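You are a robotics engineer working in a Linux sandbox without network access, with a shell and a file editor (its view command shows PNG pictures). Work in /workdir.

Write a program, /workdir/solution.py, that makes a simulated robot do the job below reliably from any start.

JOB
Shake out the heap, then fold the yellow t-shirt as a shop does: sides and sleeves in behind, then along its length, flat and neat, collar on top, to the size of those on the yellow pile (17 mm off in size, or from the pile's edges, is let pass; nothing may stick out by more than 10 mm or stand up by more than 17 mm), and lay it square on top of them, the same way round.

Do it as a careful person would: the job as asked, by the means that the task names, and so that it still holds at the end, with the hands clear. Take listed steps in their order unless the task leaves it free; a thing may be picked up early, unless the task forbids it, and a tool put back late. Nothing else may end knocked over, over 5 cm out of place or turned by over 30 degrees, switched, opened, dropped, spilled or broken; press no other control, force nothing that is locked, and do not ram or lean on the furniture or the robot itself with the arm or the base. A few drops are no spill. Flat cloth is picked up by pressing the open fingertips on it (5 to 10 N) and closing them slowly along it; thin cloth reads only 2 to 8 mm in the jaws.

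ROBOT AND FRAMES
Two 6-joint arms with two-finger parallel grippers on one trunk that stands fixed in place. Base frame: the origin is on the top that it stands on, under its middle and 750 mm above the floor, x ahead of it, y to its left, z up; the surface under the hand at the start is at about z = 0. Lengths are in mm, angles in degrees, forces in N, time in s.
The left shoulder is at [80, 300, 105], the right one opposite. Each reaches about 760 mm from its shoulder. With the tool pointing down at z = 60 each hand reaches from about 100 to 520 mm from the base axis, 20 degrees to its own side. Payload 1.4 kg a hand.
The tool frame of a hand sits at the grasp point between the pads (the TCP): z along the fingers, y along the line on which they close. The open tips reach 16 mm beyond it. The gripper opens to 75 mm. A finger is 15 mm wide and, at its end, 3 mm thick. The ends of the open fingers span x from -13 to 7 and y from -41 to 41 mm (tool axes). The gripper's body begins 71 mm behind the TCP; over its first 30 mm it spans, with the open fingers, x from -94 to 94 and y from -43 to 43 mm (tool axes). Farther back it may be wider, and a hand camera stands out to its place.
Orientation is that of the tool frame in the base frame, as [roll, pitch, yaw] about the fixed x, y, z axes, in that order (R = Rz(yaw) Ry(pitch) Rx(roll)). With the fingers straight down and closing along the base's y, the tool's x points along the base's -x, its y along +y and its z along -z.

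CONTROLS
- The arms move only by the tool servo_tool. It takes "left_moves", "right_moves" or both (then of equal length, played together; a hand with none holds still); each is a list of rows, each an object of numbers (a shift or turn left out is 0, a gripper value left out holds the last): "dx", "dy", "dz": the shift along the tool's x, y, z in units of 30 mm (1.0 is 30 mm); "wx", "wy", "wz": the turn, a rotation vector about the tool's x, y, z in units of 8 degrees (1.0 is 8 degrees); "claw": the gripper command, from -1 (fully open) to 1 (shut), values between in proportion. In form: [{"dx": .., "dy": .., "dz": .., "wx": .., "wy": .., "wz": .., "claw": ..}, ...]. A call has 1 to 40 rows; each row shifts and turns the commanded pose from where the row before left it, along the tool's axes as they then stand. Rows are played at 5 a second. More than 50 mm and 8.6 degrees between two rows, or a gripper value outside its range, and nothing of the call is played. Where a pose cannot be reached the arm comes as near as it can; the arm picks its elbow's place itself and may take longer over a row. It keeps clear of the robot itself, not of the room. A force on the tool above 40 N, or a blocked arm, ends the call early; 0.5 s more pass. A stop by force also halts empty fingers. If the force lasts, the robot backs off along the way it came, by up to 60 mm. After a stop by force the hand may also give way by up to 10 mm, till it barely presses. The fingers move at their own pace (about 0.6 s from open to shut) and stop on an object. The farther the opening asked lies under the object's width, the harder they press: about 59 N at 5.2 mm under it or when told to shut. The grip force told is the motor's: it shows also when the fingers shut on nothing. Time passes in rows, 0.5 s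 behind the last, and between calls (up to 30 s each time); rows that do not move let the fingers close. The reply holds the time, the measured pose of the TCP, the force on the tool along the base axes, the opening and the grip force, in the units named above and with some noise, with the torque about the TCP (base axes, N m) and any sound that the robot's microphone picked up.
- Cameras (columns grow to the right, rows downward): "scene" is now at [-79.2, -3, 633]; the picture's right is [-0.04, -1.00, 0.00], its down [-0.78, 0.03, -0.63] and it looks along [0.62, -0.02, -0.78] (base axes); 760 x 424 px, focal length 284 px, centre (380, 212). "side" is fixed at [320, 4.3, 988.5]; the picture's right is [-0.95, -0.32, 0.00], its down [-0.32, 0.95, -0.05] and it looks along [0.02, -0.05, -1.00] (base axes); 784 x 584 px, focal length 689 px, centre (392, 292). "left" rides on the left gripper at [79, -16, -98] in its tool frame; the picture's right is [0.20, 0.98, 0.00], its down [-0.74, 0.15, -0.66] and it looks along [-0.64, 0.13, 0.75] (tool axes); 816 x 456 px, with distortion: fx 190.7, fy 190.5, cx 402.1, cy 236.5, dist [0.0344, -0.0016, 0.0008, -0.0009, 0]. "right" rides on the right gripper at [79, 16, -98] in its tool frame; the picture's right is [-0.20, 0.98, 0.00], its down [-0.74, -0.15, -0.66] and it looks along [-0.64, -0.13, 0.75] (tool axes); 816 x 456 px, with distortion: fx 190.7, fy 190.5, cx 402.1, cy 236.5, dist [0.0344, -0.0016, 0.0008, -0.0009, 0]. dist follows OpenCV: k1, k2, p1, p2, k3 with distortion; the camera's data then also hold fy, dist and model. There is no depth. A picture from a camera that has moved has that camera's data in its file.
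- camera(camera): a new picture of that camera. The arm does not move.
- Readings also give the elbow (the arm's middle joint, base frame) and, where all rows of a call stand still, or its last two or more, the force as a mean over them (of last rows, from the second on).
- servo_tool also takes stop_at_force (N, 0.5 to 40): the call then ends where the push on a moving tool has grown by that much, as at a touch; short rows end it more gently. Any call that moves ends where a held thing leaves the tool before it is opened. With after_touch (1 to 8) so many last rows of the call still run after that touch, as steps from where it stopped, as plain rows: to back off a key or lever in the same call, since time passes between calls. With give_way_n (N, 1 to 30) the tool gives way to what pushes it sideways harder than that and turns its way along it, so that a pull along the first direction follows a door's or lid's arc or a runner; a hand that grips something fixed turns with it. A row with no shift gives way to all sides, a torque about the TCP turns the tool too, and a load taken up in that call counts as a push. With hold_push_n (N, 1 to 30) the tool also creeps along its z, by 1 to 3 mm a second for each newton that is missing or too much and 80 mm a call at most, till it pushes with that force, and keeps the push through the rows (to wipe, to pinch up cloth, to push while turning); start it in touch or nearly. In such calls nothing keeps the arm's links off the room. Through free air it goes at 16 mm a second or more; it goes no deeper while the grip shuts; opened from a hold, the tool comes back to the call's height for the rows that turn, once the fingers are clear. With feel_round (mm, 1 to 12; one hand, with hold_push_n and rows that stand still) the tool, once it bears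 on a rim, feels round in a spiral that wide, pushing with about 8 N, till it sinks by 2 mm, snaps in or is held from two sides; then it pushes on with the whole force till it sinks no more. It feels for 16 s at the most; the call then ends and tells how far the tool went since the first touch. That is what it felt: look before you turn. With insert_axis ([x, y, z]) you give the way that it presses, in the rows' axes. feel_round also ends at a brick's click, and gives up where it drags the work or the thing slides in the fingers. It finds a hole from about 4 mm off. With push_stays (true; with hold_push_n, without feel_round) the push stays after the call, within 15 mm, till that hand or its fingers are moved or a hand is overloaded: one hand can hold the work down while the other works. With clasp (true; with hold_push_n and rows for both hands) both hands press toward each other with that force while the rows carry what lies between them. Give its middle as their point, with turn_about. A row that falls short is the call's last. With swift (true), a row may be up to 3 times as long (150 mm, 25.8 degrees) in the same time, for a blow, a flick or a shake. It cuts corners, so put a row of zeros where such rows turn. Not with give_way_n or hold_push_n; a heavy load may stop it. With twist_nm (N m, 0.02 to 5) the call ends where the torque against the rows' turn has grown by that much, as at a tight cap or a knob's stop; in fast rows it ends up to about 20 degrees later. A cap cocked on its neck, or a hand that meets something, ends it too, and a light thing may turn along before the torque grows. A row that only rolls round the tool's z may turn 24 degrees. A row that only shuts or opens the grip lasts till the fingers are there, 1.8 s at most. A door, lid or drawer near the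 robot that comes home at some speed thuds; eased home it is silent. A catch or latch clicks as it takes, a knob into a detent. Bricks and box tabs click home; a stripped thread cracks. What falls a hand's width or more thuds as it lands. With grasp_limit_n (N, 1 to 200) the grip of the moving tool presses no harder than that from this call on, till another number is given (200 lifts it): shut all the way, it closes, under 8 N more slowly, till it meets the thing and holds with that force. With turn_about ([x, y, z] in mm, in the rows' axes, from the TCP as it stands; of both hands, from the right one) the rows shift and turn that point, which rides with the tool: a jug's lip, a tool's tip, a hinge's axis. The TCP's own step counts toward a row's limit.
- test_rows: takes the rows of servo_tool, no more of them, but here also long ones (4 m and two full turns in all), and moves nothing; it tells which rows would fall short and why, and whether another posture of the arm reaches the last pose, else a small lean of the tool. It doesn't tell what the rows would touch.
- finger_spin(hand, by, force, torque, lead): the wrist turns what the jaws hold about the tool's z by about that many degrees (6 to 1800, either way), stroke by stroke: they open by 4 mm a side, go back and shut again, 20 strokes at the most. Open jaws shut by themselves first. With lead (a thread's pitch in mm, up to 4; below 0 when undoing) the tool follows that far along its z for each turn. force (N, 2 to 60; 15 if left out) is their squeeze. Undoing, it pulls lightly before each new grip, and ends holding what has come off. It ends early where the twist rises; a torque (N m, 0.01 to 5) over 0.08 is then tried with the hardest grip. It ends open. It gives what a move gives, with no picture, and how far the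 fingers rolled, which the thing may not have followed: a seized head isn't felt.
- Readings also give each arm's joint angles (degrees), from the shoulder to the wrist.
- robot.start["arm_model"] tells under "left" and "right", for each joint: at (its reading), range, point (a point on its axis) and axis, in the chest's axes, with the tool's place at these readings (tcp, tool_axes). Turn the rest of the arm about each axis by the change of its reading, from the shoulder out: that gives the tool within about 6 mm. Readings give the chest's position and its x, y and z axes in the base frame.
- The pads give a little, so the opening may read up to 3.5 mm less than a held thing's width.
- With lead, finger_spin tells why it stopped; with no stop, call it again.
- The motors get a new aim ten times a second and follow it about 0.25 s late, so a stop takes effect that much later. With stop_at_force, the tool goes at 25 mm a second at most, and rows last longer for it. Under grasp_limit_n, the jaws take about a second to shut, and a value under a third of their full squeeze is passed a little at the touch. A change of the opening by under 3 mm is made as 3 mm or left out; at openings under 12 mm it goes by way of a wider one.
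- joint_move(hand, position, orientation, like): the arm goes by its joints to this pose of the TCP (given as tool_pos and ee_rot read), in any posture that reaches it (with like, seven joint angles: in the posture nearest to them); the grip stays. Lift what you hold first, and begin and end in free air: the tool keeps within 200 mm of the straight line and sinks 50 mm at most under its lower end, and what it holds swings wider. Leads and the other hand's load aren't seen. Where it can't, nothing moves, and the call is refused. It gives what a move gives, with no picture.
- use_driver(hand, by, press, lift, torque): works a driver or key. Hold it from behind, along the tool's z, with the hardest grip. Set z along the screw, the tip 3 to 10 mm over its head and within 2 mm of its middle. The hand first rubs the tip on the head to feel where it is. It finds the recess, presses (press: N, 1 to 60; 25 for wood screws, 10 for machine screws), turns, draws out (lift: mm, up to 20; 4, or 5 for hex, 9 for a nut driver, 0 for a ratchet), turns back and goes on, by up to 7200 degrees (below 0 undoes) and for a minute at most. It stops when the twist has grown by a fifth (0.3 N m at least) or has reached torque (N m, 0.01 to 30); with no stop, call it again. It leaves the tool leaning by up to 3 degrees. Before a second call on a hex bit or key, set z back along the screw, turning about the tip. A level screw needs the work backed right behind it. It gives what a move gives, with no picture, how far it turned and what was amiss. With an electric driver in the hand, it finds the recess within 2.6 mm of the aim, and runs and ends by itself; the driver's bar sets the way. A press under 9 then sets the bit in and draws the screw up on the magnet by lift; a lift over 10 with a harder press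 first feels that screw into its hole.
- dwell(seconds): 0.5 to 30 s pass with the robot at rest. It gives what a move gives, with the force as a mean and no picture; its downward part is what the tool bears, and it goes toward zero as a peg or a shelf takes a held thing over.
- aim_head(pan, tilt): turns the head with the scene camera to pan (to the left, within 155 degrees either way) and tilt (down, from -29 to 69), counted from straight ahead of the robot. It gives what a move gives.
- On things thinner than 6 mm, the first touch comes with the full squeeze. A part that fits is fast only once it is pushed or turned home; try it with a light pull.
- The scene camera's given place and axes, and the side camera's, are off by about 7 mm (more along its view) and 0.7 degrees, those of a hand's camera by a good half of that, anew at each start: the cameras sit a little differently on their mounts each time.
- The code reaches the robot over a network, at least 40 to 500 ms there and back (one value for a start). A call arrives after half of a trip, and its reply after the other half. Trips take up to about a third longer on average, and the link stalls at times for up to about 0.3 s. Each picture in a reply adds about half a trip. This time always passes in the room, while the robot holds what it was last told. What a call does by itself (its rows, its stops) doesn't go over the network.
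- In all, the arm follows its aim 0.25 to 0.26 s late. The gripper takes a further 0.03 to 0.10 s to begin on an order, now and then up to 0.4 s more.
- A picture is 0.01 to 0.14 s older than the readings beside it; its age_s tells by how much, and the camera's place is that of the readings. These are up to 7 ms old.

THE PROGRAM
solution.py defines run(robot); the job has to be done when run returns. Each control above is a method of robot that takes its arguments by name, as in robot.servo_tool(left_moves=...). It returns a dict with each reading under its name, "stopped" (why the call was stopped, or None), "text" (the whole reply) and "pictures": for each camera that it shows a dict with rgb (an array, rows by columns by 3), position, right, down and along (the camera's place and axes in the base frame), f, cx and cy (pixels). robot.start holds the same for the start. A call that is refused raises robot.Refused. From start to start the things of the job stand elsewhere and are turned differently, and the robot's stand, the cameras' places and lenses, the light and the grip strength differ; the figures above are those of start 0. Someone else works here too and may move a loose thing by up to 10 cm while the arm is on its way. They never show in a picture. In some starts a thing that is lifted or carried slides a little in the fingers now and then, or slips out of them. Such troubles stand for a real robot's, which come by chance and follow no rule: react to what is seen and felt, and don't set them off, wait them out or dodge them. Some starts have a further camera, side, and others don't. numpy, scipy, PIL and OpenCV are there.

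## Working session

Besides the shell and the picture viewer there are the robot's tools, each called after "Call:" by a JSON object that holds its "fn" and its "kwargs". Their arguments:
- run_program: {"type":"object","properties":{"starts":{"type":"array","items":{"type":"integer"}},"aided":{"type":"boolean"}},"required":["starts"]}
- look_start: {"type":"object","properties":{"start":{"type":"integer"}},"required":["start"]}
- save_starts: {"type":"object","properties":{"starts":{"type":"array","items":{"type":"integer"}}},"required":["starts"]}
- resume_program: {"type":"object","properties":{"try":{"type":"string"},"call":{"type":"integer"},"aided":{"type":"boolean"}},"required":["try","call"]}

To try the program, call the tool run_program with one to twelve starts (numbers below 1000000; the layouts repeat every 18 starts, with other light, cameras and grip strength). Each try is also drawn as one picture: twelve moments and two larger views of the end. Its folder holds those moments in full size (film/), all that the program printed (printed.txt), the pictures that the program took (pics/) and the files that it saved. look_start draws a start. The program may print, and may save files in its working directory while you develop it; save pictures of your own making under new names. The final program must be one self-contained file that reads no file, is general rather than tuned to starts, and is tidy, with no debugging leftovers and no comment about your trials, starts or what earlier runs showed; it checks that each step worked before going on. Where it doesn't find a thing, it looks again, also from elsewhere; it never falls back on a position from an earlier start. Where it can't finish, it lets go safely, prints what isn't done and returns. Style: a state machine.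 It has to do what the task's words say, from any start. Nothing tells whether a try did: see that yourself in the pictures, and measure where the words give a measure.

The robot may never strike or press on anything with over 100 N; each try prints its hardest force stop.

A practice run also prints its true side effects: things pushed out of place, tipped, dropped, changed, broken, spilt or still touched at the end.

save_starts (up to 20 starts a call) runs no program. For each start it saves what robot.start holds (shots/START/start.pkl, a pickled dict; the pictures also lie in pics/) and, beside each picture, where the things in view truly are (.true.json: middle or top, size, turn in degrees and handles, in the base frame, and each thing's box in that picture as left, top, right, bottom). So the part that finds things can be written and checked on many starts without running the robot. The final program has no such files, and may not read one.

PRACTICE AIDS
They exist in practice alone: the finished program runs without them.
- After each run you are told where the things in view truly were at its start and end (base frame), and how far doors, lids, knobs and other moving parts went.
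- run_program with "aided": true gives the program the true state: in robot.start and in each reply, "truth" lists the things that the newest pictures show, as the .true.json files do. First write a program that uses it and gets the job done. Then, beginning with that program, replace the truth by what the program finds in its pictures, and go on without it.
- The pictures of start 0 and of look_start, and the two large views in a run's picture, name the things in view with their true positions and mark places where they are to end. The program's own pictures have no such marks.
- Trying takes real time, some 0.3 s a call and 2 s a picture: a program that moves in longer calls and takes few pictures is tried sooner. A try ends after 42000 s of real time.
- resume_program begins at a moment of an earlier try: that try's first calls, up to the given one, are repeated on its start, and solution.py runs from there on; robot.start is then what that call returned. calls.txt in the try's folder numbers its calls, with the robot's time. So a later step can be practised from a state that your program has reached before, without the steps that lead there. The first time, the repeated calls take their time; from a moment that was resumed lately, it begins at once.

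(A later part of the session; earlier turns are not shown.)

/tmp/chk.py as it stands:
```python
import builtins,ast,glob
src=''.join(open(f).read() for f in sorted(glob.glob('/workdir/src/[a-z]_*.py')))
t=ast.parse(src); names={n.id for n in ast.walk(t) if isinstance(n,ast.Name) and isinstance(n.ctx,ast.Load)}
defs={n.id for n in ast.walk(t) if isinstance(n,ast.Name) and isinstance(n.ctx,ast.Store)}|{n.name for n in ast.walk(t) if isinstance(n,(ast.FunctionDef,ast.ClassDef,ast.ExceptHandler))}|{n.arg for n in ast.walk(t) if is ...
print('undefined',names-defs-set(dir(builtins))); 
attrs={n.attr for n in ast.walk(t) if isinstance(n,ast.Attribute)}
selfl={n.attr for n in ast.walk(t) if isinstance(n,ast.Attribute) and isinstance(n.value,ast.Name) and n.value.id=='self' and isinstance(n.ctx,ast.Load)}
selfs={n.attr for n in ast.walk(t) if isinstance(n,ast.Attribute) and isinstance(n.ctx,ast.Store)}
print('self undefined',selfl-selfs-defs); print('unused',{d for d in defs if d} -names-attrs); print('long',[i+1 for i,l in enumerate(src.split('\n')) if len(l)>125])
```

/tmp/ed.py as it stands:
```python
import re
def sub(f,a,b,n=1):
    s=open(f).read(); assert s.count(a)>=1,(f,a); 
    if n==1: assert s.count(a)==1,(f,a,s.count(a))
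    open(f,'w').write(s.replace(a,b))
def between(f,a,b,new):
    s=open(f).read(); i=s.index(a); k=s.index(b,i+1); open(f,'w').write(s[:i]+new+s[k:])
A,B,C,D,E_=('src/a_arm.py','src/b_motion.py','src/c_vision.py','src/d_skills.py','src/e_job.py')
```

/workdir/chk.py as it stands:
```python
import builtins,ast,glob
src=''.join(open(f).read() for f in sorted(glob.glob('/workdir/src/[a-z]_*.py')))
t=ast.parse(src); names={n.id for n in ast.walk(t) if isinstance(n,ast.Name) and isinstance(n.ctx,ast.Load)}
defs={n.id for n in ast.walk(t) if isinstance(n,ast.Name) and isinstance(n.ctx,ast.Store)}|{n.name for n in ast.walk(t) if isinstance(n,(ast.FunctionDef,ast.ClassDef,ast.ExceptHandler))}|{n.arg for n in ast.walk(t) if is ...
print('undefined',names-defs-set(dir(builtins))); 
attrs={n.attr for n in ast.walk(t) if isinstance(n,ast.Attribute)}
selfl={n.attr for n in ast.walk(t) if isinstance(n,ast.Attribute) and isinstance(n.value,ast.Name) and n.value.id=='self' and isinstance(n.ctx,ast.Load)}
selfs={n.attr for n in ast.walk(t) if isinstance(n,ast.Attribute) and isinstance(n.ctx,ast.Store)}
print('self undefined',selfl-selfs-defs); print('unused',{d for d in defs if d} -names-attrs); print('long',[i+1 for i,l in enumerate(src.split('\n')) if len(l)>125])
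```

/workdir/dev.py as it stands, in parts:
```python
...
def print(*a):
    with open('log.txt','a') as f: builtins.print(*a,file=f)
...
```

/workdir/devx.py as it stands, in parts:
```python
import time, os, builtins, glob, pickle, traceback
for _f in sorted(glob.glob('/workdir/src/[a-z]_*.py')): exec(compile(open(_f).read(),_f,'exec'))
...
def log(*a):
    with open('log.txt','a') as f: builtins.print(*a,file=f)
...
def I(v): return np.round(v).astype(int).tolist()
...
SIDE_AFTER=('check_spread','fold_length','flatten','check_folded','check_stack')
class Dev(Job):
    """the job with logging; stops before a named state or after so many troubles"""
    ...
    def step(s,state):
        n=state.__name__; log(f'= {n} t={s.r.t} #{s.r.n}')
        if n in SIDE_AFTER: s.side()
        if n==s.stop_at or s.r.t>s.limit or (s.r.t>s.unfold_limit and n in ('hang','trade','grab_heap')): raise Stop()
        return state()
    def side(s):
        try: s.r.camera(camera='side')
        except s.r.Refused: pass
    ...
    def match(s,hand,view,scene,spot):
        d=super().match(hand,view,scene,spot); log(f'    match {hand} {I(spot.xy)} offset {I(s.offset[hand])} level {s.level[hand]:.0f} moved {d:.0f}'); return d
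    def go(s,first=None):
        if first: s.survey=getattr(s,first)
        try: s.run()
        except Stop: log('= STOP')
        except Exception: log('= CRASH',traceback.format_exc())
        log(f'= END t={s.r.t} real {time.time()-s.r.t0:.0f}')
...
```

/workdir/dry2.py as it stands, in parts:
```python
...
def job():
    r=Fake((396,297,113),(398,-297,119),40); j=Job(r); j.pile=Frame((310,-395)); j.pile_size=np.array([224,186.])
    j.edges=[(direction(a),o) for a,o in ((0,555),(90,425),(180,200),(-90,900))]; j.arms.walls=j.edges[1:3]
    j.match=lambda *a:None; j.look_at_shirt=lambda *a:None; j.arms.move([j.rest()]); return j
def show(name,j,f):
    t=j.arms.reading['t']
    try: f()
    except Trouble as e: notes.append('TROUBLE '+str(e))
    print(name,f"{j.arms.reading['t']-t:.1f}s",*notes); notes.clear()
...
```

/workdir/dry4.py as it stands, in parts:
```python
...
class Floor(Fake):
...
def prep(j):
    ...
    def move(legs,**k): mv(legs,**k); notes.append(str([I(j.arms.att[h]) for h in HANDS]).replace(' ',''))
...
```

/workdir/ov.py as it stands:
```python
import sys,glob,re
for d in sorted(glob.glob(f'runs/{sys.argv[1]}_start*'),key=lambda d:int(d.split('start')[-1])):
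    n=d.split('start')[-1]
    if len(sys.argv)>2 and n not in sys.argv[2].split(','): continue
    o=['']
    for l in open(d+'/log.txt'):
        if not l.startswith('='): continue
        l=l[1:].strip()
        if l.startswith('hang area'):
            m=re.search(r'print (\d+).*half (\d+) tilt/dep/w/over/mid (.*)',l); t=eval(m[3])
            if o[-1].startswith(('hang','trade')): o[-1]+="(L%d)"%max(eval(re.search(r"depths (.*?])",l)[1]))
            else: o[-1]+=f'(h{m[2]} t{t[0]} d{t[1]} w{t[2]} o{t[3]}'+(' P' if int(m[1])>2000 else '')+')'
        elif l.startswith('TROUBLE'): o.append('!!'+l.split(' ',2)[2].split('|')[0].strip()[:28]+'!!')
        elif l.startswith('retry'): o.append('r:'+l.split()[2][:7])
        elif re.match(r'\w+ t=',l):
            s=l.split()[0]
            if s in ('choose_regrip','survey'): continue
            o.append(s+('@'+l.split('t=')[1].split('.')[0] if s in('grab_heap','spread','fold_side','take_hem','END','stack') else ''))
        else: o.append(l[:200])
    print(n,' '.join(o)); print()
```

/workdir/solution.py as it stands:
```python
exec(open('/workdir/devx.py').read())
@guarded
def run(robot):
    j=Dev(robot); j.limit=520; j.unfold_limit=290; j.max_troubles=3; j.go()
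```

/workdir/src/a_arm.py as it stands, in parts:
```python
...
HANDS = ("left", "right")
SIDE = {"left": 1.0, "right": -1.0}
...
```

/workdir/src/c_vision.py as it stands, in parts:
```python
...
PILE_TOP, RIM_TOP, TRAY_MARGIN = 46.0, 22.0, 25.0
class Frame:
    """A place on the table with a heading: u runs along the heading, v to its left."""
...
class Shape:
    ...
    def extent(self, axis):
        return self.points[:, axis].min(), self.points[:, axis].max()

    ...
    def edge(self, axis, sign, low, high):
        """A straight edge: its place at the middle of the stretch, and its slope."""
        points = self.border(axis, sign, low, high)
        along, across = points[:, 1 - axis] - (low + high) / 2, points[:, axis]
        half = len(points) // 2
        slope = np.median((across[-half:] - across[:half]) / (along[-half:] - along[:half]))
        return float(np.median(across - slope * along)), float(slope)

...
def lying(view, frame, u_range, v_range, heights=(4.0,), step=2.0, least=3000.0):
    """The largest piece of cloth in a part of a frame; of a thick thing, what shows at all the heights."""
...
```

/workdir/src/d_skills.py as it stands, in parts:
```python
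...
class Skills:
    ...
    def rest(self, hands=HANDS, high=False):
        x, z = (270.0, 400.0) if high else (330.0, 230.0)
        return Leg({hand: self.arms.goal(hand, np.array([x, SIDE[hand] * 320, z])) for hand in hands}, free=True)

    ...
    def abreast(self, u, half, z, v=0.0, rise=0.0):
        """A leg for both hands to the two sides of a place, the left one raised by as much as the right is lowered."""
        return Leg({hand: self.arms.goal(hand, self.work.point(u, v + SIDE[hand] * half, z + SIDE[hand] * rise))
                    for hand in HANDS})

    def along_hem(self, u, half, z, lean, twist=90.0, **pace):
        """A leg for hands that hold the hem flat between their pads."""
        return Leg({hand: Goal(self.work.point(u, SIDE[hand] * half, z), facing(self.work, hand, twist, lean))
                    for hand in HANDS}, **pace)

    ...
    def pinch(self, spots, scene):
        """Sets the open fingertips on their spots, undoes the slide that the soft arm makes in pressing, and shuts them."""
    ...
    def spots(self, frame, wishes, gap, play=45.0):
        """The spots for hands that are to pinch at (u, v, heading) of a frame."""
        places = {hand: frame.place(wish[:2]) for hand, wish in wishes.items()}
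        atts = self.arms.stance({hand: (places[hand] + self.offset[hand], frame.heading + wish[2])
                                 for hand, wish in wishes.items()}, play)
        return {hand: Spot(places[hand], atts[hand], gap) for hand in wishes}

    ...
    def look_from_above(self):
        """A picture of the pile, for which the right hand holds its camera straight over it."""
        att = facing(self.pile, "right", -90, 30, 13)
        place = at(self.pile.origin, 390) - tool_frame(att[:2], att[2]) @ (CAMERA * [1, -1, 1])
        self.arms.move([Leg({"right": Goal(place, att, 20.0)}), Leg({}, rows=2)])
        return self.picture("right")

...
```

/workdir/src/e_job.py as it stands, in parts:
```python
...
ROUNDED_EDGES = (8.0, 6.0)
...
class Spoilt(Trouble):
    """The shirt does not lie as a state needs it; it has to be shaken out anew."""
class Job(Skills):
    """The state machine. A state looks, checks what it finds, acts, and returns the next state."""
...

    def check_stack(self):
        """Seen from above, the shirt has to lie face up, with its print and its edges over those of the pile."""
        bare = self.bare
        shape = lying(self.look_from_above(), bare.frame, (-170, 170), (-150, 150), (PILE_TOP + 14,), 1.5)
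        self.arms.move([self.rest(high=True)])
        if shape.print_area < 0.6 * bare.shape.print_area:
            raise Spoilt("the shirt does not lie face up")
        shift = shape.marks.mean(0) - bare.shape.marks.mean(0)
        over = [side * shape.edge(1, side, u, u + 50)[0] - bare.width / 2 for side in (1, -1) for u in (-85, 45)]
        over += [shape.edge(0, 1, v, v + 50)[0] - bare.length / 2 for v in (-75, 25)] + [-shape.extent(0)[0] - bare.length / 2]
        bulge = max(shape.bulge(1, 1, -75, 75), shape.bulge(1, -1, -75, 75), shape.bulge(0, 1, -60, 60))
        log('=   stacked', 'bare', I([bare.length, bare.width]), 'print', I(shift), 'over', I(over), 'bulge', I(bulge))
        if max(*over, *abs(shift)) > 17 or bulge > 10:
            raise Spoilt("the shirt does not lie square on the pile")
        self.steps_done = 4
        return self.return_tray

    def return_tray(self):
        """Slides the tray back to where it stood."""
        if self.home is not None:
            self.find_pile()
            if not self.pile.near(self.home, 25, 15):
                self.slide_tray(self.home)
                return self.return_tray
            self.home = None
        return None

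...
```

View /workdir/v/a.png

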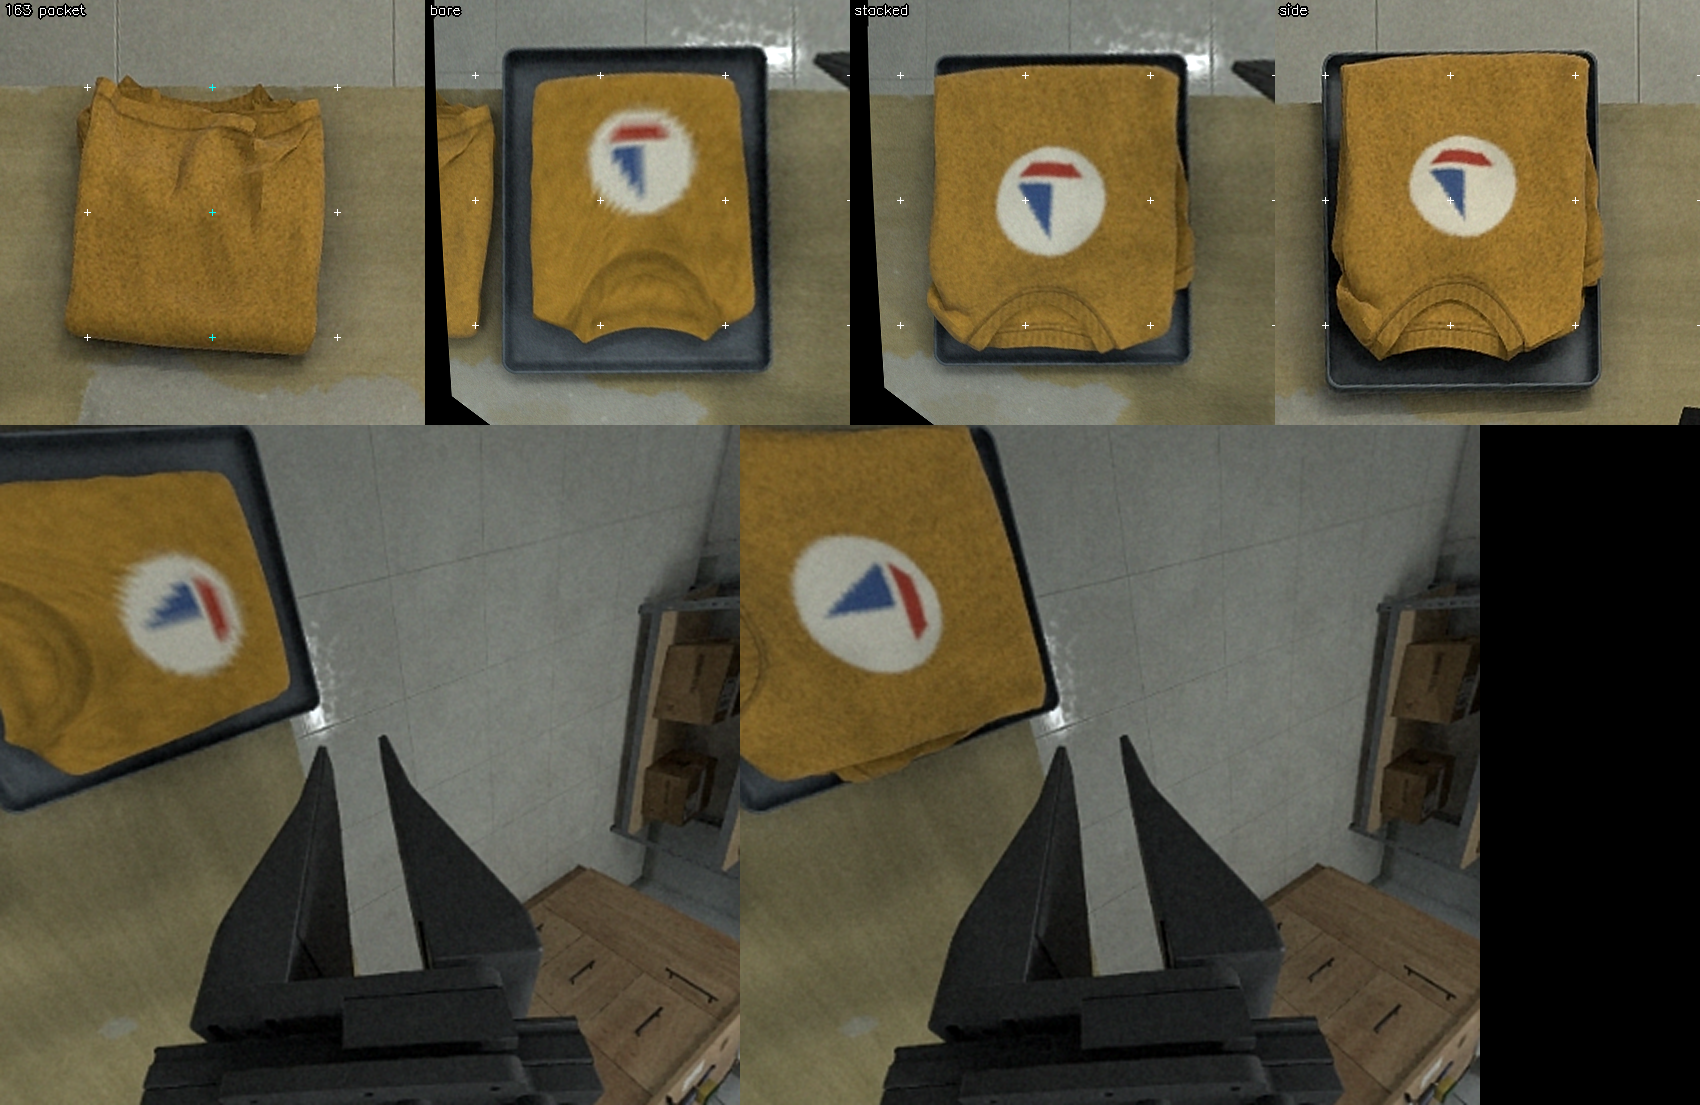

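```bash
cd /workdir && python - <<'EOF'
exec(open('/tmp/ed.py').read())
between(E_,'    def check_stack(self):','    def return_tray','''    def check_stack(self):
        """Seen from above, the shirt has to lie face up, with its edges over those of the pile."""
        bare = self.bare
        shape = lying(self.look_from_above(), bare.frame, (-170, 170), (-150, 150), (PILE_TOP + 12,), 1.5)
        self.arms.move([self.rest(high=True)])
        if shape.print_area < 0.6 * bare.shape.print_area:
            raise Spoilt("the shirt does not lie face up")
        half_length, half_width = (np.array([bare.length, bare.width]) + ROUNDED_EDGES) / 2
        over = [side * shape.edge(1, side, u, u + 50)[0] - half_width for side in (1, -1) for u in (-85, 45)]
        over += [shape.edge(0, 1, v, v + 50)[0] - half_length for v in (-75, 25)] + [-shape.extent(0)[0] - half_length]
        bulge = max(shape.bulge(1, 1, -75, 75), shape.bulge(1, -1, -75, 75), shape.bulge(0, 1, -60, 60))
        log('=   stacked', 'bare', I([bare.length, bare.width]), 'print', I(shape.marks.mean(0) - bare.shape.marks.mean(0)), 'over', I(over), 'bulge', I(bulge))
        if max(over) > 16 or bulge > 10:
            raise Spoilt("the shirt does not lie square on the pile")
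        self.steps_done = 4
        return self.return_tray

''')
s=open('devx.py').read()
s=s.replace('''        if n in SIDE_AFTER: s.side()
''','''        if n in SIDE_AFTER: s.side()
        if n in ('check_folded','check_stack','fold_length','return_tray'): s.truths()
''').replace('''    def side(s):''','''    def truths(s):
        for t in s.r.truth or []:
            if 'yellow' in t['name'] or 'tray' in t['name']: log('    TRUTH',json.dumps({k:v for k,v in t.items() if k!='box'}))
    def side(s):''').replace('import time,','import json, time,')
open('devx.py','w').write(s)
open('build.py','w').write('''"""builds the self-contained program: build.py [target]"""
import glob,re,sys
src=''.join(open(f).read() for f in sorted(glob.glob('/workdir/src/[a-z]_*.py')))
src=''.join(l for l in src.splitlines(True) if not re.match(r"\\s*(log\\(|self\\.side\\(\\))",l))
src=src.replace('state = self.step(state)','state = state()')
src=src[:src.index('\\n    def step(self, state):')]+'\\n\\ndef run(robot):\\n    Job(robot).run()\\n'
compile(src,'solution.py','exec')
open(sys.argv[1] if len(sys.argv)>1 else '/workdir/solution.py','w').write(src)
print(len(src.splitlines()),'lines; longest',max(map(len,src.splitlines())))
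''')
EOF
python build.py /tmp/built.py; tail -22 /tmp/built.py; python chk.py
cat > dry3.py <<'EOF'
exec(open('/workdir/dry4.py').read().split("if __name__=='__main__':\n for")[0])
g=globals()
def J():
    j=job(); prep(j); j.pile_size=np.array([227,187.]); return j
for half,tilt,dep in ((240,0,215),(225,4,260),(150,0,420),(165,30,390),(165,-30,330),(220,0,340),(220,20,400),(190,-24,300)):
    j=J(); j.arms.move([j.abreast(400,half,490)]); j.half_span=half; j.drape=D(tilt=tilt,middle=-2*tilt,depth=dep)
    show(f'lay {half} {tilt} {dep}',j,j.lay_lower_edge)
j=J(); j.arms.gap=dict(left=0.,right=0.); j.arms.move([j.along_hem(420,146,490,82)]); j.half_span=146; show('turn',j,j.turn_over)
for fr in (Frame((330,-110),66),Frame((320,-100),80),Frame((340,-90),55),Frame((330,0),0),Frame((345,30),20),Frame((330,-30),-20),Frame((122,0),0)):
    j=J(); sp=j.spots(fr,{h:(0,SIDE[h]*142,-90*SIDE[h]) for h in HANDS},34.)
    j.take=lambda f:j.pinch(sp,None); j.half_span=142; j.look_at_hanging=lambda h:D(depths=lambda:[0],print_depth=lambda:None)
    show(f'take {I(fr.origin)} {fr.heading} {[I(s.att) for s in sp.values()]}',j,j.take_hem)
for hx,hy,off,e in ((120,12,((3,-20),(0,-10)),80),(135,0,((0,0),(0,0)),78),(125,-10,((-12,-8),(-10,12)),80),(135,0,((5,10),(5,-10)),82)):
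    j=J(); j.shirt=Frame((hx,hy),1); j.offset={h:np.array(o,float) for h,o in zip(HANDS,off)}
    g['Spread']=lambda sc,f,h:D(frame=f,length=430,half=88,shape=D(edge=lambda ax,sg,*k:[e*sg if ax else 0]))
    def take(f,*a):
        sp=f(None); j.pinch(sp,None); return sp
    j.take=take; j.shoulder_corner=lambda h,f,g:np.array([358,92*SIDE[h]])
    show(f'len {off}',j,j.fold_length)
for o in ((372,0,188),(390,10,175),(350,-10,180),(405,-10,180)):
    j=J(); j.shirt=Frame(o[:2],o[2]); g['Folded']=lambda sc,f,h:D(frame=f); show('flatten',j,j.flatten)
    j.pile=Frame((392,-225),1); j.find_pile=lambda:(None,D(frame=j.pile,shape=D(marks=np.array([[45,0]]))))
    j.arms.move([j.rest(high=True)]); show('sight',j,j.sight_pile)
    g['lying']=lambda *a:D(edge=lambda ax,sg,*k:[88*sg if ax else -108])
    j.take=lambda f,*a:j.pinch(f(None),None)
    show('stack',j,j.stack); show('above',j,lambda:(j.look_from_above(),j.arms.move([j.rest(high=True)])))
EOF
time python dry3.py
```

```text
1476 lines; longest 135
        self.steps_done, self.attempts = 0, self.attempts + 1
        if self.pile is None or self.attempts > MOST_ATTEMPTS or self.arms.reading["t"] > LAST_START:
            return self.return_tray
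        on_tray = state in (self.park_tray, self.fetch_tray, self.sight_pile, self.stack, self.check_stack)
        return self.clear_pile if on_tray else self.park_tray

    def run(self):
        state, troubles = self.survey, []
        while state is not None and len(troubles) < MOST_TROUBLES and self.arms.reading["t"] < TIME_LIMIT:
            try:
                state = state()
            except (Trouble, self.robot.Refused) as trouble:
                troubles.append(state)
                state = self.recover(state, trouble, troubles.count(state))
        if state is not None:
            self.let_go()
        undone = STEPS[self.steps_done:] + ("putting the tray back",) * (self.home is not None)
        print("not done: " + ", ".join(undone) if undone else "done: the shirt lies folded on the pile")


def run(robot):
    Job(robot).run()
undefined {'I', 'log'}
self undefined set()
unused {'run', 'Job', '_'}
long [719, 784, 794, 863, 960, 1195, 1225, 1274, 1301, 1331, 1373, 1386, 1418, 1440, 1454]
lay 240 0 215 6.5s
lay 225 4 260 6.3s
lay 150 0 420 6.9s
lay 165 30 390 7.9s
lay 165 -30 330 7.3s
lay 220 0 340 6.5s
lay 220 20 400 7.3s
lay 190 -24 300 7.1s
turn 16.1s
take [330, -110] 66.0 [[0, 0, -24], [4, -3, 136]] 13.3s
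take [320, -100] 80.0 [[15, -3, -10], [0, 0, 140]] 14.1s
take [340, -90] 55.0 [[0, 0, -35], [4, -4, 135]] 12.3s
take [330, 0] 0.0 [[0, 0, -90], [0, 0, 90]] 10.3s
take [345, 30] 20.0 [[0, 0, -70], [0, 0, 110]] 10.9s
take [330, -30] -20.0 [[0, 0, -110], [0, 0, 70]] 10.9s
take [122, 0] 0.0 [[-3, 4, -60], [7, 7, 45]] 9.9s
len ((3, -20), (0, -10)) 16.2s
len ((0, 0), (0, 0)) 16.4s STRAIN 0.47 [left 29/30 [144, 60, 49, -11, -36, -107] slack 33 body 52]
len ((-12, -8), (-10, 12)) 16.6s
len ((5, 10), (5, -10)) 16.2s STRAIN 0.58 [left 28/29 [149, 72, 49, -11, -35, -107] slack 33 body 57]
flatten 16.0s
sight 21.7s
stack 20.2s
above 6.2s
flatten 15.6s
sight 21.7s
stack 20.4s
above 6.2s
flatten 15.4s
sight 21.7s
stack 20.4s STRAIN 0.73 [left 26/27 [247, 54, 63, 23, -40, -103] slack 27 body 93] STRAIN 0.73 [left 51/52 [247, 54, 63, 23, -40, -103] slack 27 body 93] STRAIN 0.73 [left 55/56 [247, 54, 63, 23, -40, -103] slack 27 body 93] STRAIN 0.73 [left 50/51 [247, 54, 63, 23, -40, -103] slack 27 body 93]
above 6.2s
flatten 15.6s
sight 21.7s
stack 20.0s
above 6.2s
real	0m5.030s
user	0m4.453s
sys	0m0.729s
```

```bash
cd /workdir && cat > solution.py <<'EOF'
exec(open('/workdir/devx.py').read())
@guarded
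def run(robot):
    j=Dev(robot); j.limit=470; j.unfold_limit=270; j.max_troubles=3; j.go()
EOF
cp -r src /tmp/src_bak_062
```

```text
(no output)
```

Call:
{"fn": "run_program", "kwargs": {"starts": [169,170,171,172,173,174,175,176,177,178,179,180], "aided": true}}

```text
start 169: the program ran to its end; ended at 284 s after 163 calls; force stops 0; side effects: rs tray was pushed out of place; rs pile is still touched; picture: runs/062_start169/film.png
truly, at the start (base frame, mm): yellow t-shirt middle [318.0, -63.0, 33.0], its own corners (two of the hem, then the upper outer ends) [[333.0, -43.0, 1.0], [326.0, -94.0, 2.0], [356.0, -146.0, 1.0], [266.0, -17.0, 1.0]], the middle of its top edge [322.0, -90.0, 69.0], 18% lying open; folded yellow t-shirt middle [293.0, -483.0, 35.0], turned 95.0 degrees; folded yellow t-shirt middle [289.0, -481.0, 14.0], turned 94.0 degrees; stock tray middle [293.0, -480.0, 11.0], turned 94.0 degrees
truly, at the end (base frame, mm): yellow t-shirt middle [386.0, -8.0, 11.0], its own corners (two of the hem, then the upper outer ends) [[496.0, -41.0, 2.0], [507.0, -8.0, 1.0], [398.0, -63.0, 7.0], [418.0, 17.0, 13.0]], the middle of its top edge [480.0, -3.0, 1.0], 28% lying open; folded yellow t-shirt middle [378.0, -250.0, 33.0], turned 89.0 degrees; folded yellow t-shirt middle [376.0, -243.0, 14.0], turned 88.0 degrees; stock tray middle [376.0, -245.0, 11.0], turned 90.0 degrees
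sight_pile: the cloth is no longer where it was seen
sight_pile: the cloth is no longer where it was seen

start 170: the program ran to its end; ended at 409 s after 175 calls; force stops 0; side effects: none; picture: runs/062_start170/film.png
truly, at the start (base frame, mm): yellow t-shirt middle [366.0, -66.0, 33.0], its own corners (two of the hem, then the upper outer ends) [[378.0, -44.0, 1.0], [378.0, -96.0, 2.0], [414.0, -143.0, 1.0], [309.0, -27.0, 1.0]], the middle of its top edge [373.0, -91.0, 69.0], 18% lying open; folded yellow t-shirt middle [338.0, -446.0, 35.0], turned 96.0 degrees; folded yellow t-shirt middle [334.0, -445.0, 14.0], turned 95.0 degrees; stock tray middle [337.0, -443.0, 11.0], turned 96.0 degrees
truly, at the end (base frame, mm): yellow t-shirt middle [342.0, -435.0, 58.0], its own corners (two of the hem, then the upper outer ends) [[258.0, -519.0, 53.0], [252.0, -366.0, 51.0], [290.0, -449.0, 51.0], [295.0, -474.0, 63.0]], the middle of its top edge [226.0, -446.0, 47.0], 29% lying open; folded yellow t-shirt middle [330.0, -450.0, 35.0], turned 96.0 degrees; folded yellow t-shirt middle [326.0, -448.0, 14.0], turned 94.0 degrees; stock tray middle [326.0, -441.0, 11.0], turned 96.0 degrees
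done: the shirt lies folded on the pile

start 171: the program ran to its end; ended at 287 s after 145 calls; force stops 0; side effects: rs tee is still touched; picture: runs/062_start171/film.png
truly, at the start (base frame, mm): yellow t-shirt middle [366.0, -91.0, 33.0], its own corners (two of the hem, then the upper outer ends) [[386.0, -76.0, 1.0], [365.0, -124.0, 2.0], [380.0, -182.0, 1.0], [329.0, -33.0, 1.0]], the middle of its top edge [362.0, -118.0, 69.0], 18% lying open; folded yellow t-shirt middle [294.0, -420.0, 35.0], turned 78.0 degrees; folded yellow t-shirt middle [295.0, -410.0, 14.0], turned 76.0 degrees; stock tray middle [294.0, -417.0, 11.0], turned 77.0 degrees
truly, at the end (base frame, mm): yellow t-shirt middle [400.0, -83.0, 19.0], its own corners (two of the hem, then the upper outer ends) [[473.0, -212.0, 7.0], [381.0, -184.0, 5.0], [444.0, -223.0, 9.0], [436.0, 5.0, 1.0]], the middle of its top edge [391.0, -63.0, 1.0], 24% lying open; folded yellow t-shirt middle [294.0, -420.0, 35.0], turned 78.0 degrees; folded yellow t-shirt middle [295.0, -410.0, 14.0], turned 76.0 degrees; stock tray middle [294.0, -417.0, 11.0], turned 77.0 degrees
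lay_lower_edge: a move ended short of its goal

start 172: the program ran to its end; ended at 316 s after 141 calls; force stops 0; side effects: rs tray was pushed out of place; rs tee is still touched; picture: runs/062_start172/film.png
truly, at the start (base frame, mm): yellow t-shirt middle [346.0, 422.0, 33.0], its own corners (two of the hem, then the upper outer ends) [[352.0, 446.0, 1.0], [364.0, 396.0, 2.0], [410.0, 357.0, 1.0], [282.0, 447.0, 1.0]], the middle of its top edge [358.0, 399.0, 69.0], 18% lying open; folded yellow t-shirt middle [351.0, -31.0, 35.0], turned 71.0 degrees; folded yellow t-shirt middle [353.0, -27.0, 14.0], turned 69.0 degrees; stock tray middle [352.0, -28.0, 11.0], turned 70.0 degrees
truly, at the end (base frame, mm): yellow t-shirt middle [442.0, 5.0, 322.0], its own corners (two of the hem, then the upper outer ends) [[471.0, -146.0, 452.0], [453.0, -67.0, 363.0], [461.0, 149.0, 473.0], [449.0, -78.0, 118.0]], the middle of its top edge [408.0, 125.0, 253.0], 19% lying open

start 173: the program ran to its end; ended at 365 s after 187 calls; force stops 0; side effects: rs tray was pushed out of place; rs pile is still touched; picture: runs/062_start173/film.png
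truly, at the start (base frame, mm): yellow t-shirt middle [364.0, 56.0, 33.0], its own corners (two of the hem, then the upper outer ends) [[382.0, 74.0, 1.0], [367.0, 24.0, 2.0], [389.0, -32.0, 1.0], [320.0, 110.0, 1.0]], the middle of its top edge [364.0, 30.0, 69.0], 18% lying open; folded yellow t-shirt middle [317.0, -203.0, 35.0], turned 65.0 degrees; folded yellow t-shirt middle [320.0, -203.0, 14.0], turned 64.0 degrees; stock tray middle [318.0, -201.0, 11.0], turned 65.0 degrees
truly, at the end (base frame, mm): yellow t-shirt middle [390.0, -5.0, 11.0], its own corners (two of the hem, then the upper outer ends) [[500.0, -4.0, 2.0], [485.0, 39.0, 2.0], [410.0, 11.0, 5.0], [420.0, -2.0, 10.0]], the middle of its top edge [482.0, 25.0, 2.0], 28% lying open; folded yellow t-shirt middle [381.0, -258.0, 34.0], turned 90.0 degrees; folded yellow t-shirt middle [380.0, -252.0, 14.0], turned 89.0 degrees; stock tray middle [380.0, -253.0, 11.0], turned 90.0 degrees
sight_pile: the cloth is no longer where it was seen
sight_pile: the cloth is no longer where it was seen

start 174: the program ran to its end; ended at 418 s after 201 calls; force stops 0; side effects: none; picture: runs/062_start174/film.png
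truly, at the start (base frame, mm): yellow t-shirt middle [409.0, 231.0, 33.0], its own corners (two of the hem, then the upper outer ends) [[415.0, 255.0, 1.0], [429.0, 205.0, 2.0], [477.0, 169.0, 1.0], [344.0, 253.0, 1.0]], the middle of its top edge [423.0, 208.0, 69.0], 18% lying open; folded yellow t-shirt middle [370.0, -207.0, 35.0], turned 85.0 degrees; folded yellow t-shirt middle [369.0, -198.0, 14.0], turned 84.0 degrees; stock tray middle [370.0, -204.0, 11.0], turned 85.0 degrees
truly, at the end (base frame, mm): yellow t-shirt middle [382.0, -194.0, 59.0], its own corners (two of the hem, then the upper outer ends) [[283.0, -238.0, 51.0], [289.0, -150.0, 53.0], [355.0, -208.0, 64.0], [346.0, -218.0, 76.0]], the middle of its top edge [272.0, -197.0, 47.0], 27% lying open; folded yellow t-shirt middle [353.0, -207.0, 35.0], turned 86.0 degrees; folded yellow t-shirt middle [352.0, -197.0, 14.0], turned 84.0 degrees; stock tray middle [353.0, -203.0, 11.0], turned 85.0 degrees
done: the shirt lies folded on the pile

start 175: the program ran to its end; ended at 298 s after 145 calls; force stops 0; side effects: rs tee is still touched; picture: runs/062_start175/film.png
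truly, at the start (base frame, mm): yellow t-shirt middle [319.0, -73.0, 33.0], its own corners (two of the hem, then the upper outer ends) [[336.0, -55.0, 1.0], [323.0, -105.0, 2.0], [345.0, -160.0, 1.0], [274.0, -20.0, 1.0]], the middle of its top edge [319.0, -99.0, 69.0], 18% lying open; folded yellow t-shirt middle [309.0, -438.0, 35.0], turned 102.0 degrees; folded yellow t-shirt middle [305.0, -438.0, 14.0], turned 100.0 degrees; stock tray middle [308.0, -435.0, 11.0], turned 101.0 degrees
truly, at the end (base frame, mm): yellow t-shirt middle [452.0, -8.0, 266.0], its own corners (two of the hem, then the upper outer ends) [[419.0, -148.0, 474.0], [444.0, 131.0, 473.0], [437.0, 175.0, 139.0], [495.0, -152.0, 137.0]], the middle of its top edge [471.0, -16.0, 71.0], 15% lying open

start 176: the program ran to its end; ended at 283 s after 148 calls; force stops 0; side effects: rs tray was pushed out of place; rs tee is still touched; picture: runs/062_start176/film.png
truly, at the start (base frame, mm): yellow t-shirt middle [216.0, 92.0, 33.0], its own corners (two of the hem, then the upper outer ends) [[210.0, 117.0, 1.0], [246.0, 79.0, 2.0], [305.0, 69.0, 1.0], [148.0, 82.0, 1.0]], the middle of its top edge [239.0, 78.0, 69.0], 18% lying open; folded yellow t-shirt middle [516.0, -195.0, 35.0], turned 126.0 degrees; folded yellow t-shirt middle [508.0, -186.0, 14.0], turned 125.0 degrees; stock tray middle [514.0, -193.0, 11.0], turned 126.0 degrees
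truly, at the end (base frame, mm): yellow t-shirt middle [434.0, -179.0, 324.0], its own corners (two of the hem, then the upper outer ends) [[370.0, -215.0, 162.0], [458.0, -231.0, 337.0], [415.0, -153.0, 459.0], [506.0, -258.0, 133.0]], the middle of its top edge [382.0, -136.0, 289.0], 13% lying open

start 177: the program ran to its end; ended at 403 s after 177 calls; force stops 0; side effects: rs tray was pushed out of place; rs pile is still touched; picture: runs/062_start177/film.png
truly, at the start (base frame, mm): yellow t-shirt middle [335.0, 71.0, 33.0], its own corners (two of the hem, then the upper outer ends) [[356.0, 85.0, 1.0], [331.0, 39.0, 2.0], [340.0, -20.0, 1.0], [303.0, 132.0, 1.0]], the middle of its top edge [328.0, 45.0, 69.0], 18% lying open; folded yellow t-shirt middle [286.0, -261.0, 35.0], turned 74.0 degrees; folded yellow t-shirt middle [287.0, -254.0, 14.0], turned 72.0 degrees; stock tray middle [286.0, -258.0, 11.0], turned 73.0 degrees
truly, at the end (base frame, mm): yellow t-shirt middle [386.0, 16.0, 11.0], its own corners (two of the hem, then the upper outer ends) [[497.0, -23.0, 5.0], [507.0, 34.0, 1.0], [401.0, -28.0, 8.0], [420.0, 52.0, 10.0]], the middle of its top edge [484.0, 19.0, 2.0], 27% lying open; folded yellow t-shirt middle [393.0, -220.0, 33.0], turned 86.0 degrees; folded yellow t-shirt middle [392.0, -210.0, 14.0], turned 84.0 degrees; stock tray middle [384.0, -219.0, 11.0], turned 88.0 degrees
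sight_pile: the cloth is no longer where it was seen
sight_pile: the cloth is no longer where it was seen

start 178: the program ran to its end; ended at 482 s after 239 calls; force stops 0; side effects: none; picture: runs/062_start178/film.png
truly, at the start (base frame, mm): yellow t-shirt middle [390.0, -102.0, 33.0], its own corners (two of the hem, then the upper outer ends) [[402.0, -80.0, 1.0], [402.0, -132.0, 2.0], [437.0, -180.0, 1.0], [334.0, -62.0, 1.0]], the middle of its top edge [397.0, -128.0, 69.0], 18% lying open; folded yellow t-shirt middle [321.0, -454.0, 35.0], turned 114.0 degrees; folded yellow t-shirt middle [318.0, -448.0, 14.0], turned 112.0 degrees; stock tray middle [320.0, -451.0, 11.0], turned 113.0 degrees
truly, at the end (base frame, mm): yellow t-shirt middle [314.0, -438.0, 59.0], its own corners (two of the hem, then the upper outer ends) [[267.0, -557.0, 57.0], [207.0, -423.0, 56.0], [293.0, -495.0, 66.0], [296.0, -458.0, 57.0]], the middle of its top edge [213.0, -488.0, 48.0], 29% lying open; folded yellow t-shirt middle [304.0, -457.0, 35.0], turned 120.0 degrees; folded yellow t-shirt middle [301.0, -449.0, 14.0], turned 118.0 degrees; stock tray middle [302.0, -455.0, 11.0], turned 119.0 degrees

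start 179: the program ran to its end; ended at 284 s after 132 calls; force stops 0; side effects: rs tray was pushed out of place; rs tee is still touched; picture: runs/062_start179/film.png
truly, at the start (base frame, mm): yellow t-shirt middle [327.0, 85.0, 33.0], its own corners (two of the hem, then the upper outer ends) [[347.0, 100.0, 1.0], [326.0, 52.0, 2.0], [338.0, -6.0, 1.0], [292.0, 144.0, 1.0]], the middle of its top edge [323.0, 59.0, 69.0], 18% lying open; folded yellow t-shirt middle [299.0, -328.0, 35.0], turned 115.0 degrees; folded yellow t-shirt middle [296.0, -321.0, 14.0], turned 113.0 degrees; stock tray middle [298.0, -325.0, 11.0], turned 114.0 degrees
truly, at the end (base frame, mm): yellow t-shirt middle [460.0, -28.0, 18.0], its own corners (two of the hem, then the upper outer ends) [[332.0, 30.0, 12.0], [333.0, -134.0, 3.0], [462.0, -198.0, 1.0], [491.0, 54.0, 37.0]], the middle of its top edge [442.0, 22.0, 13.0], 34% lying open; folded yellow t-shirt middle [313.0, -398.0, 35.0], turned 90.0 degrees; folded yellow t-shirt middle [312.0, -391.0, 14.0], turned 88.0 degrees; stock tray middle [313.0, -395.0, 11.0], turned 89.0 degrees
take_hem: the hem does not lie open

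start 180: the program ran to its end; ended at 292 s after 166 calls; force stops 0; side effects: rs tray was pushed out of place; rs tee is still touched; picture: runs/062_start180/film.png
truly, at the start (base frame, mm): yellow t-shirt middle [381.0, 74.0, 33.0], its own corners (two of the hem, then the upper outer ends) [[393.0, 96.0, 1.0], [394.0, 44.0, 2.0], [430.0, -3.0, 1.0], [323.0, 112.0, 1.0]], the middle of its top edge [388.0, 49.0, 69.0], 18% lying open; folded yellow t-shirt middle [365.0, -352.0, 35.0], turned 111.0 degrees; folded yellow t-shirt middle [362.0, -348.0, 14.0], turned 109.0 degrees; stock tray middle [364.0, -349.0, 11.0], turned 110.0 degrees
truly, at the end (base frame, mm): yellow t-shirt middle [412.0, -14.0, 397.0], its own corners (two of the hem, then the upper outer ends) [[385.0, -86.0, 363.0], [423.0, -185.0, 476.0], [428.0, -132.0, 199.0], [401.0, 204.0, 469.0]], the middle of its top edge [407.0, 95.0, 286.0], 17% lying open
```

```bash
cd /workdir && python ov.py 062
```

```text
169  park_tray grab_heap@8 hang(L205) hang(L477) stretch(h232 t0 d259 w294 o-3) lay_lower_edge take_hem@81 hem half 145(h149 t2 d357 w252 o79 P) spread@95 check_spread spread [399, 161, 256, 246, -3] [139, 13] fold_side@108 fold_side@127 fold_length strip [416, 88, -4] [136, 14] [[79, -82], [89, -87], [93, -91], [98, -93]] corners [[370, 105], [366, -95]] across [59, -61] corners [[367, 109], [353, -104]] across [59, -61] flatten check_folded bundle [220, 193, 174] [418, -4] misfit [-9, 3] bulge 3 fetch_tray fetch_tray sight_pile !!the cloth is no longer where!! sight_pile !!the cloth is no longer where!! sight_pile !!the cloth is no longer where!! STOP END@283

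170  park_tray grab_heap@12 hang(L410) hang(L415) stretch(h220 t22 d166 w258 o92 P) trade(L281) stretch(h198 t-10 d245 w276 o3) lay_lower_edge take_hem@148 hem half 145(h149 t14 d394 w234 o91 P) spread@167 check_spread spread [445, 159, 198, 200, 0] [143, 0] fold_side@182 fold_side@210 fold_length strip [441, 91, 1] [143, -1] [[89, -87], [91, -91], [94, -93], [95, -94]] corners [[367, 95], [350, -99]] across [66, -65] corners [[366, 99], [351, -100]] across [66, -65] flatten check_folded bundle [207, 189, 180] [407, 3] misfit [-17, 3] bulge 4 fetch_tray fetch_tray sight_pile stack@343 fold end [-108, 73] fold end [-102, -73] across [76, -74] check_stack stacked bare [222, 179] print [-12, 1] over [6, 4, 6, 4, 6, 12, -10] bulge 5 return_tray return_tray END@408

171  park_tray grab_heap@10 hang(L393) hang(L371) hang(L344) hang(L344) hang(L367) hang(L394) stretch(h217 t28 d162 w234 o67) trade(L218) stretch(h180 t-10 d275 w282 o2) lay_lower_edge !!a move ended short of its go!! park_tray grab_heap@212 hang(L279) hang(L206) hang STOP END@287

172  park_tray park_tray park_tray grab_heap@46 hang(L328) hang(L308) hang(L467) stretch(h198 t-36 d170 w234 o103) trade(L337) stretch(h199 t-8 d226 w198 o46) trade(L290) stretch(h238 t2 d252 w276 o4) lay_lower_edge take_hem@246 hem half 136(h140 t24 d360 w228 o26) turn_over take_hem@293 hem half 154(h158 t20 d318 w222 o44) trade STOP END@315

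173  park_tray park_tray grab_heap@26 hang(L334) hang(L402) stretch(h219 t36 d162 w300 o8) trade(L234) stretch(h162 t-6 d240 w282 o2) lay_lower_edge take_hem@141 hem half 144(h148 t16 d386 w252 o41 P) spread@162 check_spread spread [451, 160, 190, 238, 7] [129, -21] fold_side@175 fold_side@192 fold_length strip [443, 89, 7] [128, -24] [[85, -84], [89, -89], [95, -93], [99, -97]] corners [[340, 93], [355, -109]] across [62, -61] corners [[346, 80], [354, -117]] across [62, -61] flatten check_folded bundle [216, 195, 189] [404, 3] misfit [-8, 8] bulge 3 fetch_tray fetch_tray sight_pile !!the cloth is no longer where!! sight_pile !!the cloth is no longer where!! sight_pile !!the cloth is no longer where!! STOP END@364

174  park_tray park_tray grab_heap@27 hang(L359) hang(L475) stretch(h240 t24 d190 w258 o100 P) trade(L303) stretch(h199 t-6 d237 w276 o-1) lay_lower_edge take_hem@148 hem half 144(h148 t-30 d364 w228 o51 P) spread@174 check_spread spread [434, 160, 210, 168, 0] [127, 9] take_hem@188 hem half 147(h151 t6 d375 w270 o73 P) spread@209 check_spread spread [442, 160, 190, 184, 1] [125, 5] fold_side@223 fold_side@244 fold_length strip [429, 92, -1] [125, 10] [[84, -83], [93, -93], [100, -97], [109, -102]] corners [[362, 105], [350, -102]] across [59, -59] corners [[367, 109], [350, -107]] across [59, -59] flatten check_folded bundle [212, 204, 177] [394, 6] misfit [-14, 19] bulge 2 fetch_tray fetch_tray sight_pile stack@361 fold end [-104, 74] fold end [-104, -74] across [79, -76] check_stack stacked bare [220, 178] print [10, 4] over [5, 11, 4, 1, 12, 14, -14] bulge 5 return_tray return_tray END@417

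175  park_tray grab_heap@10 hang(L420) hang(L394) stretch(h203 t-36 d150 w252 o22) trade(L198) stretch(h202 t-8 d145 w216 o108) trade(L235) stretch(h200 t40 d243 w264 o102) trade(L358) stretch(h223 t-4 d209 w276 o2) lay_lower_edge take_hem@200 hem half 143(h147 t22 d341 w222 o33) turn_over take_hem@238 hem half 139(h143 t4 d362 w270 o34 P) spread@261 check_spread spread [439, 159, 238, 162, 1] [141, 17] take_hem@275 hem half 141(h145 t0 d355 w234 o87 P) trade STOP END@297

176  park_tray park_tray grab_heap@28 hang(L224) hang(L412) stretch(h222 t6 d151 w336 o67) trade(L228) stretch(h193 t20 d128 w246 o133) trade(L254) stretch(h222 t0 d126 w186 o273) trade(L296) stretch(h179 t40 d302 w234 o76) trade(L373) stretch(h220 t-10 d200 w234 o40) trade(L244) stretch(h152 t-40 d121 w240 o93) untwist hang STOP END@283

177  park_tray park_tray grab_heap@29 hang(L227) hang(L417) stretch(h214 t0 d245 w294 o0) lay_lower_edge take_hem@124 hem half 146(h150 t12 d371 w234 o108 P) spread@147 check_spread spread [394, 161, 244, 250, 2] [146, 9] fold_side@162 r:fingers fold_side@209 fold_length strip [407, 87, 1] [140, 16] [[83, -83], [88, -88], [91, -89], [92, -89]] corners [[364, 101], [368, -98]] across [62, -65] corners [[359, 106], [361, -104]] across [62, -65] flatten check_folded bundle [217, 188, 179] [414, 20] misfit [-8, -1] bulge 3 fetch_tray fetch_tray sight_pile !!the cloth is no longer where!! sight_pile !!the cloth is no longer where!! sight_pile !!the cloth is no longer where!! STOP END@402

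178  park_tray grab_heap@10 hang(L257) hang(L448) stretch(h160 t22 d195 w204 o19) trade(L179) hang(L337) hang(L473) stretch(h259 t40 d192 w294 o100) trade(L313) stretch(h233 t2 d240 w288 o-2) lay_lower_edge take_hem@219 hem half 140(h144 t-2 d366 w288 o74 P) spread@240 check_spread spread [444, 157, 240, 212, 4] [136, 6] fold_side@254 fold_side@278 fold_length strip [444, 88, 6] [130, 2] [[86, -85], [89, -87], [89, -91], [87, -96]] r:fingers strip [438, 88, 6] [128, 0] [[84, -85], [88, -87], [91, -89], [89, -95]] r:fingers strip [440, 87, 6] [119, -1] [[83, -83], [88, -87], [90, -89], [90, -93]] corners [[352, 95], [349, -86]] across [61, -59] corners [[353, 101], [356, -83]] across [61, -59] flatten check_folded bundle [214, 182, 186] [383, 30] misfit [-7, -5] bulge 5 fetch_tray fetch_tray sight_pile stack@426 fold end [-106, 68] fold end [-106, -66] across [71, -71] check_stack stacked bare [225, 182] print [-5, 11] over [11, 1, 9, 0, 4, 13, -14] bulge 9 return_tray return_tray STOP END@482

179  park_tray park_tray grab_heap@29 hang(L412) hang(L429) stretch(h220 t-36 d148 w300 o38) trade(L255) stretch(h119 t16 d71 w288 o-6) untwist hang(L371) hang(L440) stretch(h220 t30 d161 w276 o35) trade(L229) stretch(h142 t-20 d249 w282 o8) lay_lower_edge take_hem@256 !!the hem does not lie open!! park_tray grab_heap@267 hang STOP END@284

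180  park_tray park_tray grab_heap@24 hang(L330) hang(L415) stretch(h201 t40 d166 w222 o0) trade(L233) stretch(h162 t-14 d278 w264 o95) trade(L348) stretch(h239 t16 d153 w246 o109) trade(L277) stretch(h160 t40 d244 w204 o194 P) trade(L361) stretch(h223 t40 d171 w300 o50) trade(L282) stretch(h232 t18 d94 w312 o142) trade(L244) stretch(h221 t6 d259 w216 o68) trade STOP END@292
```

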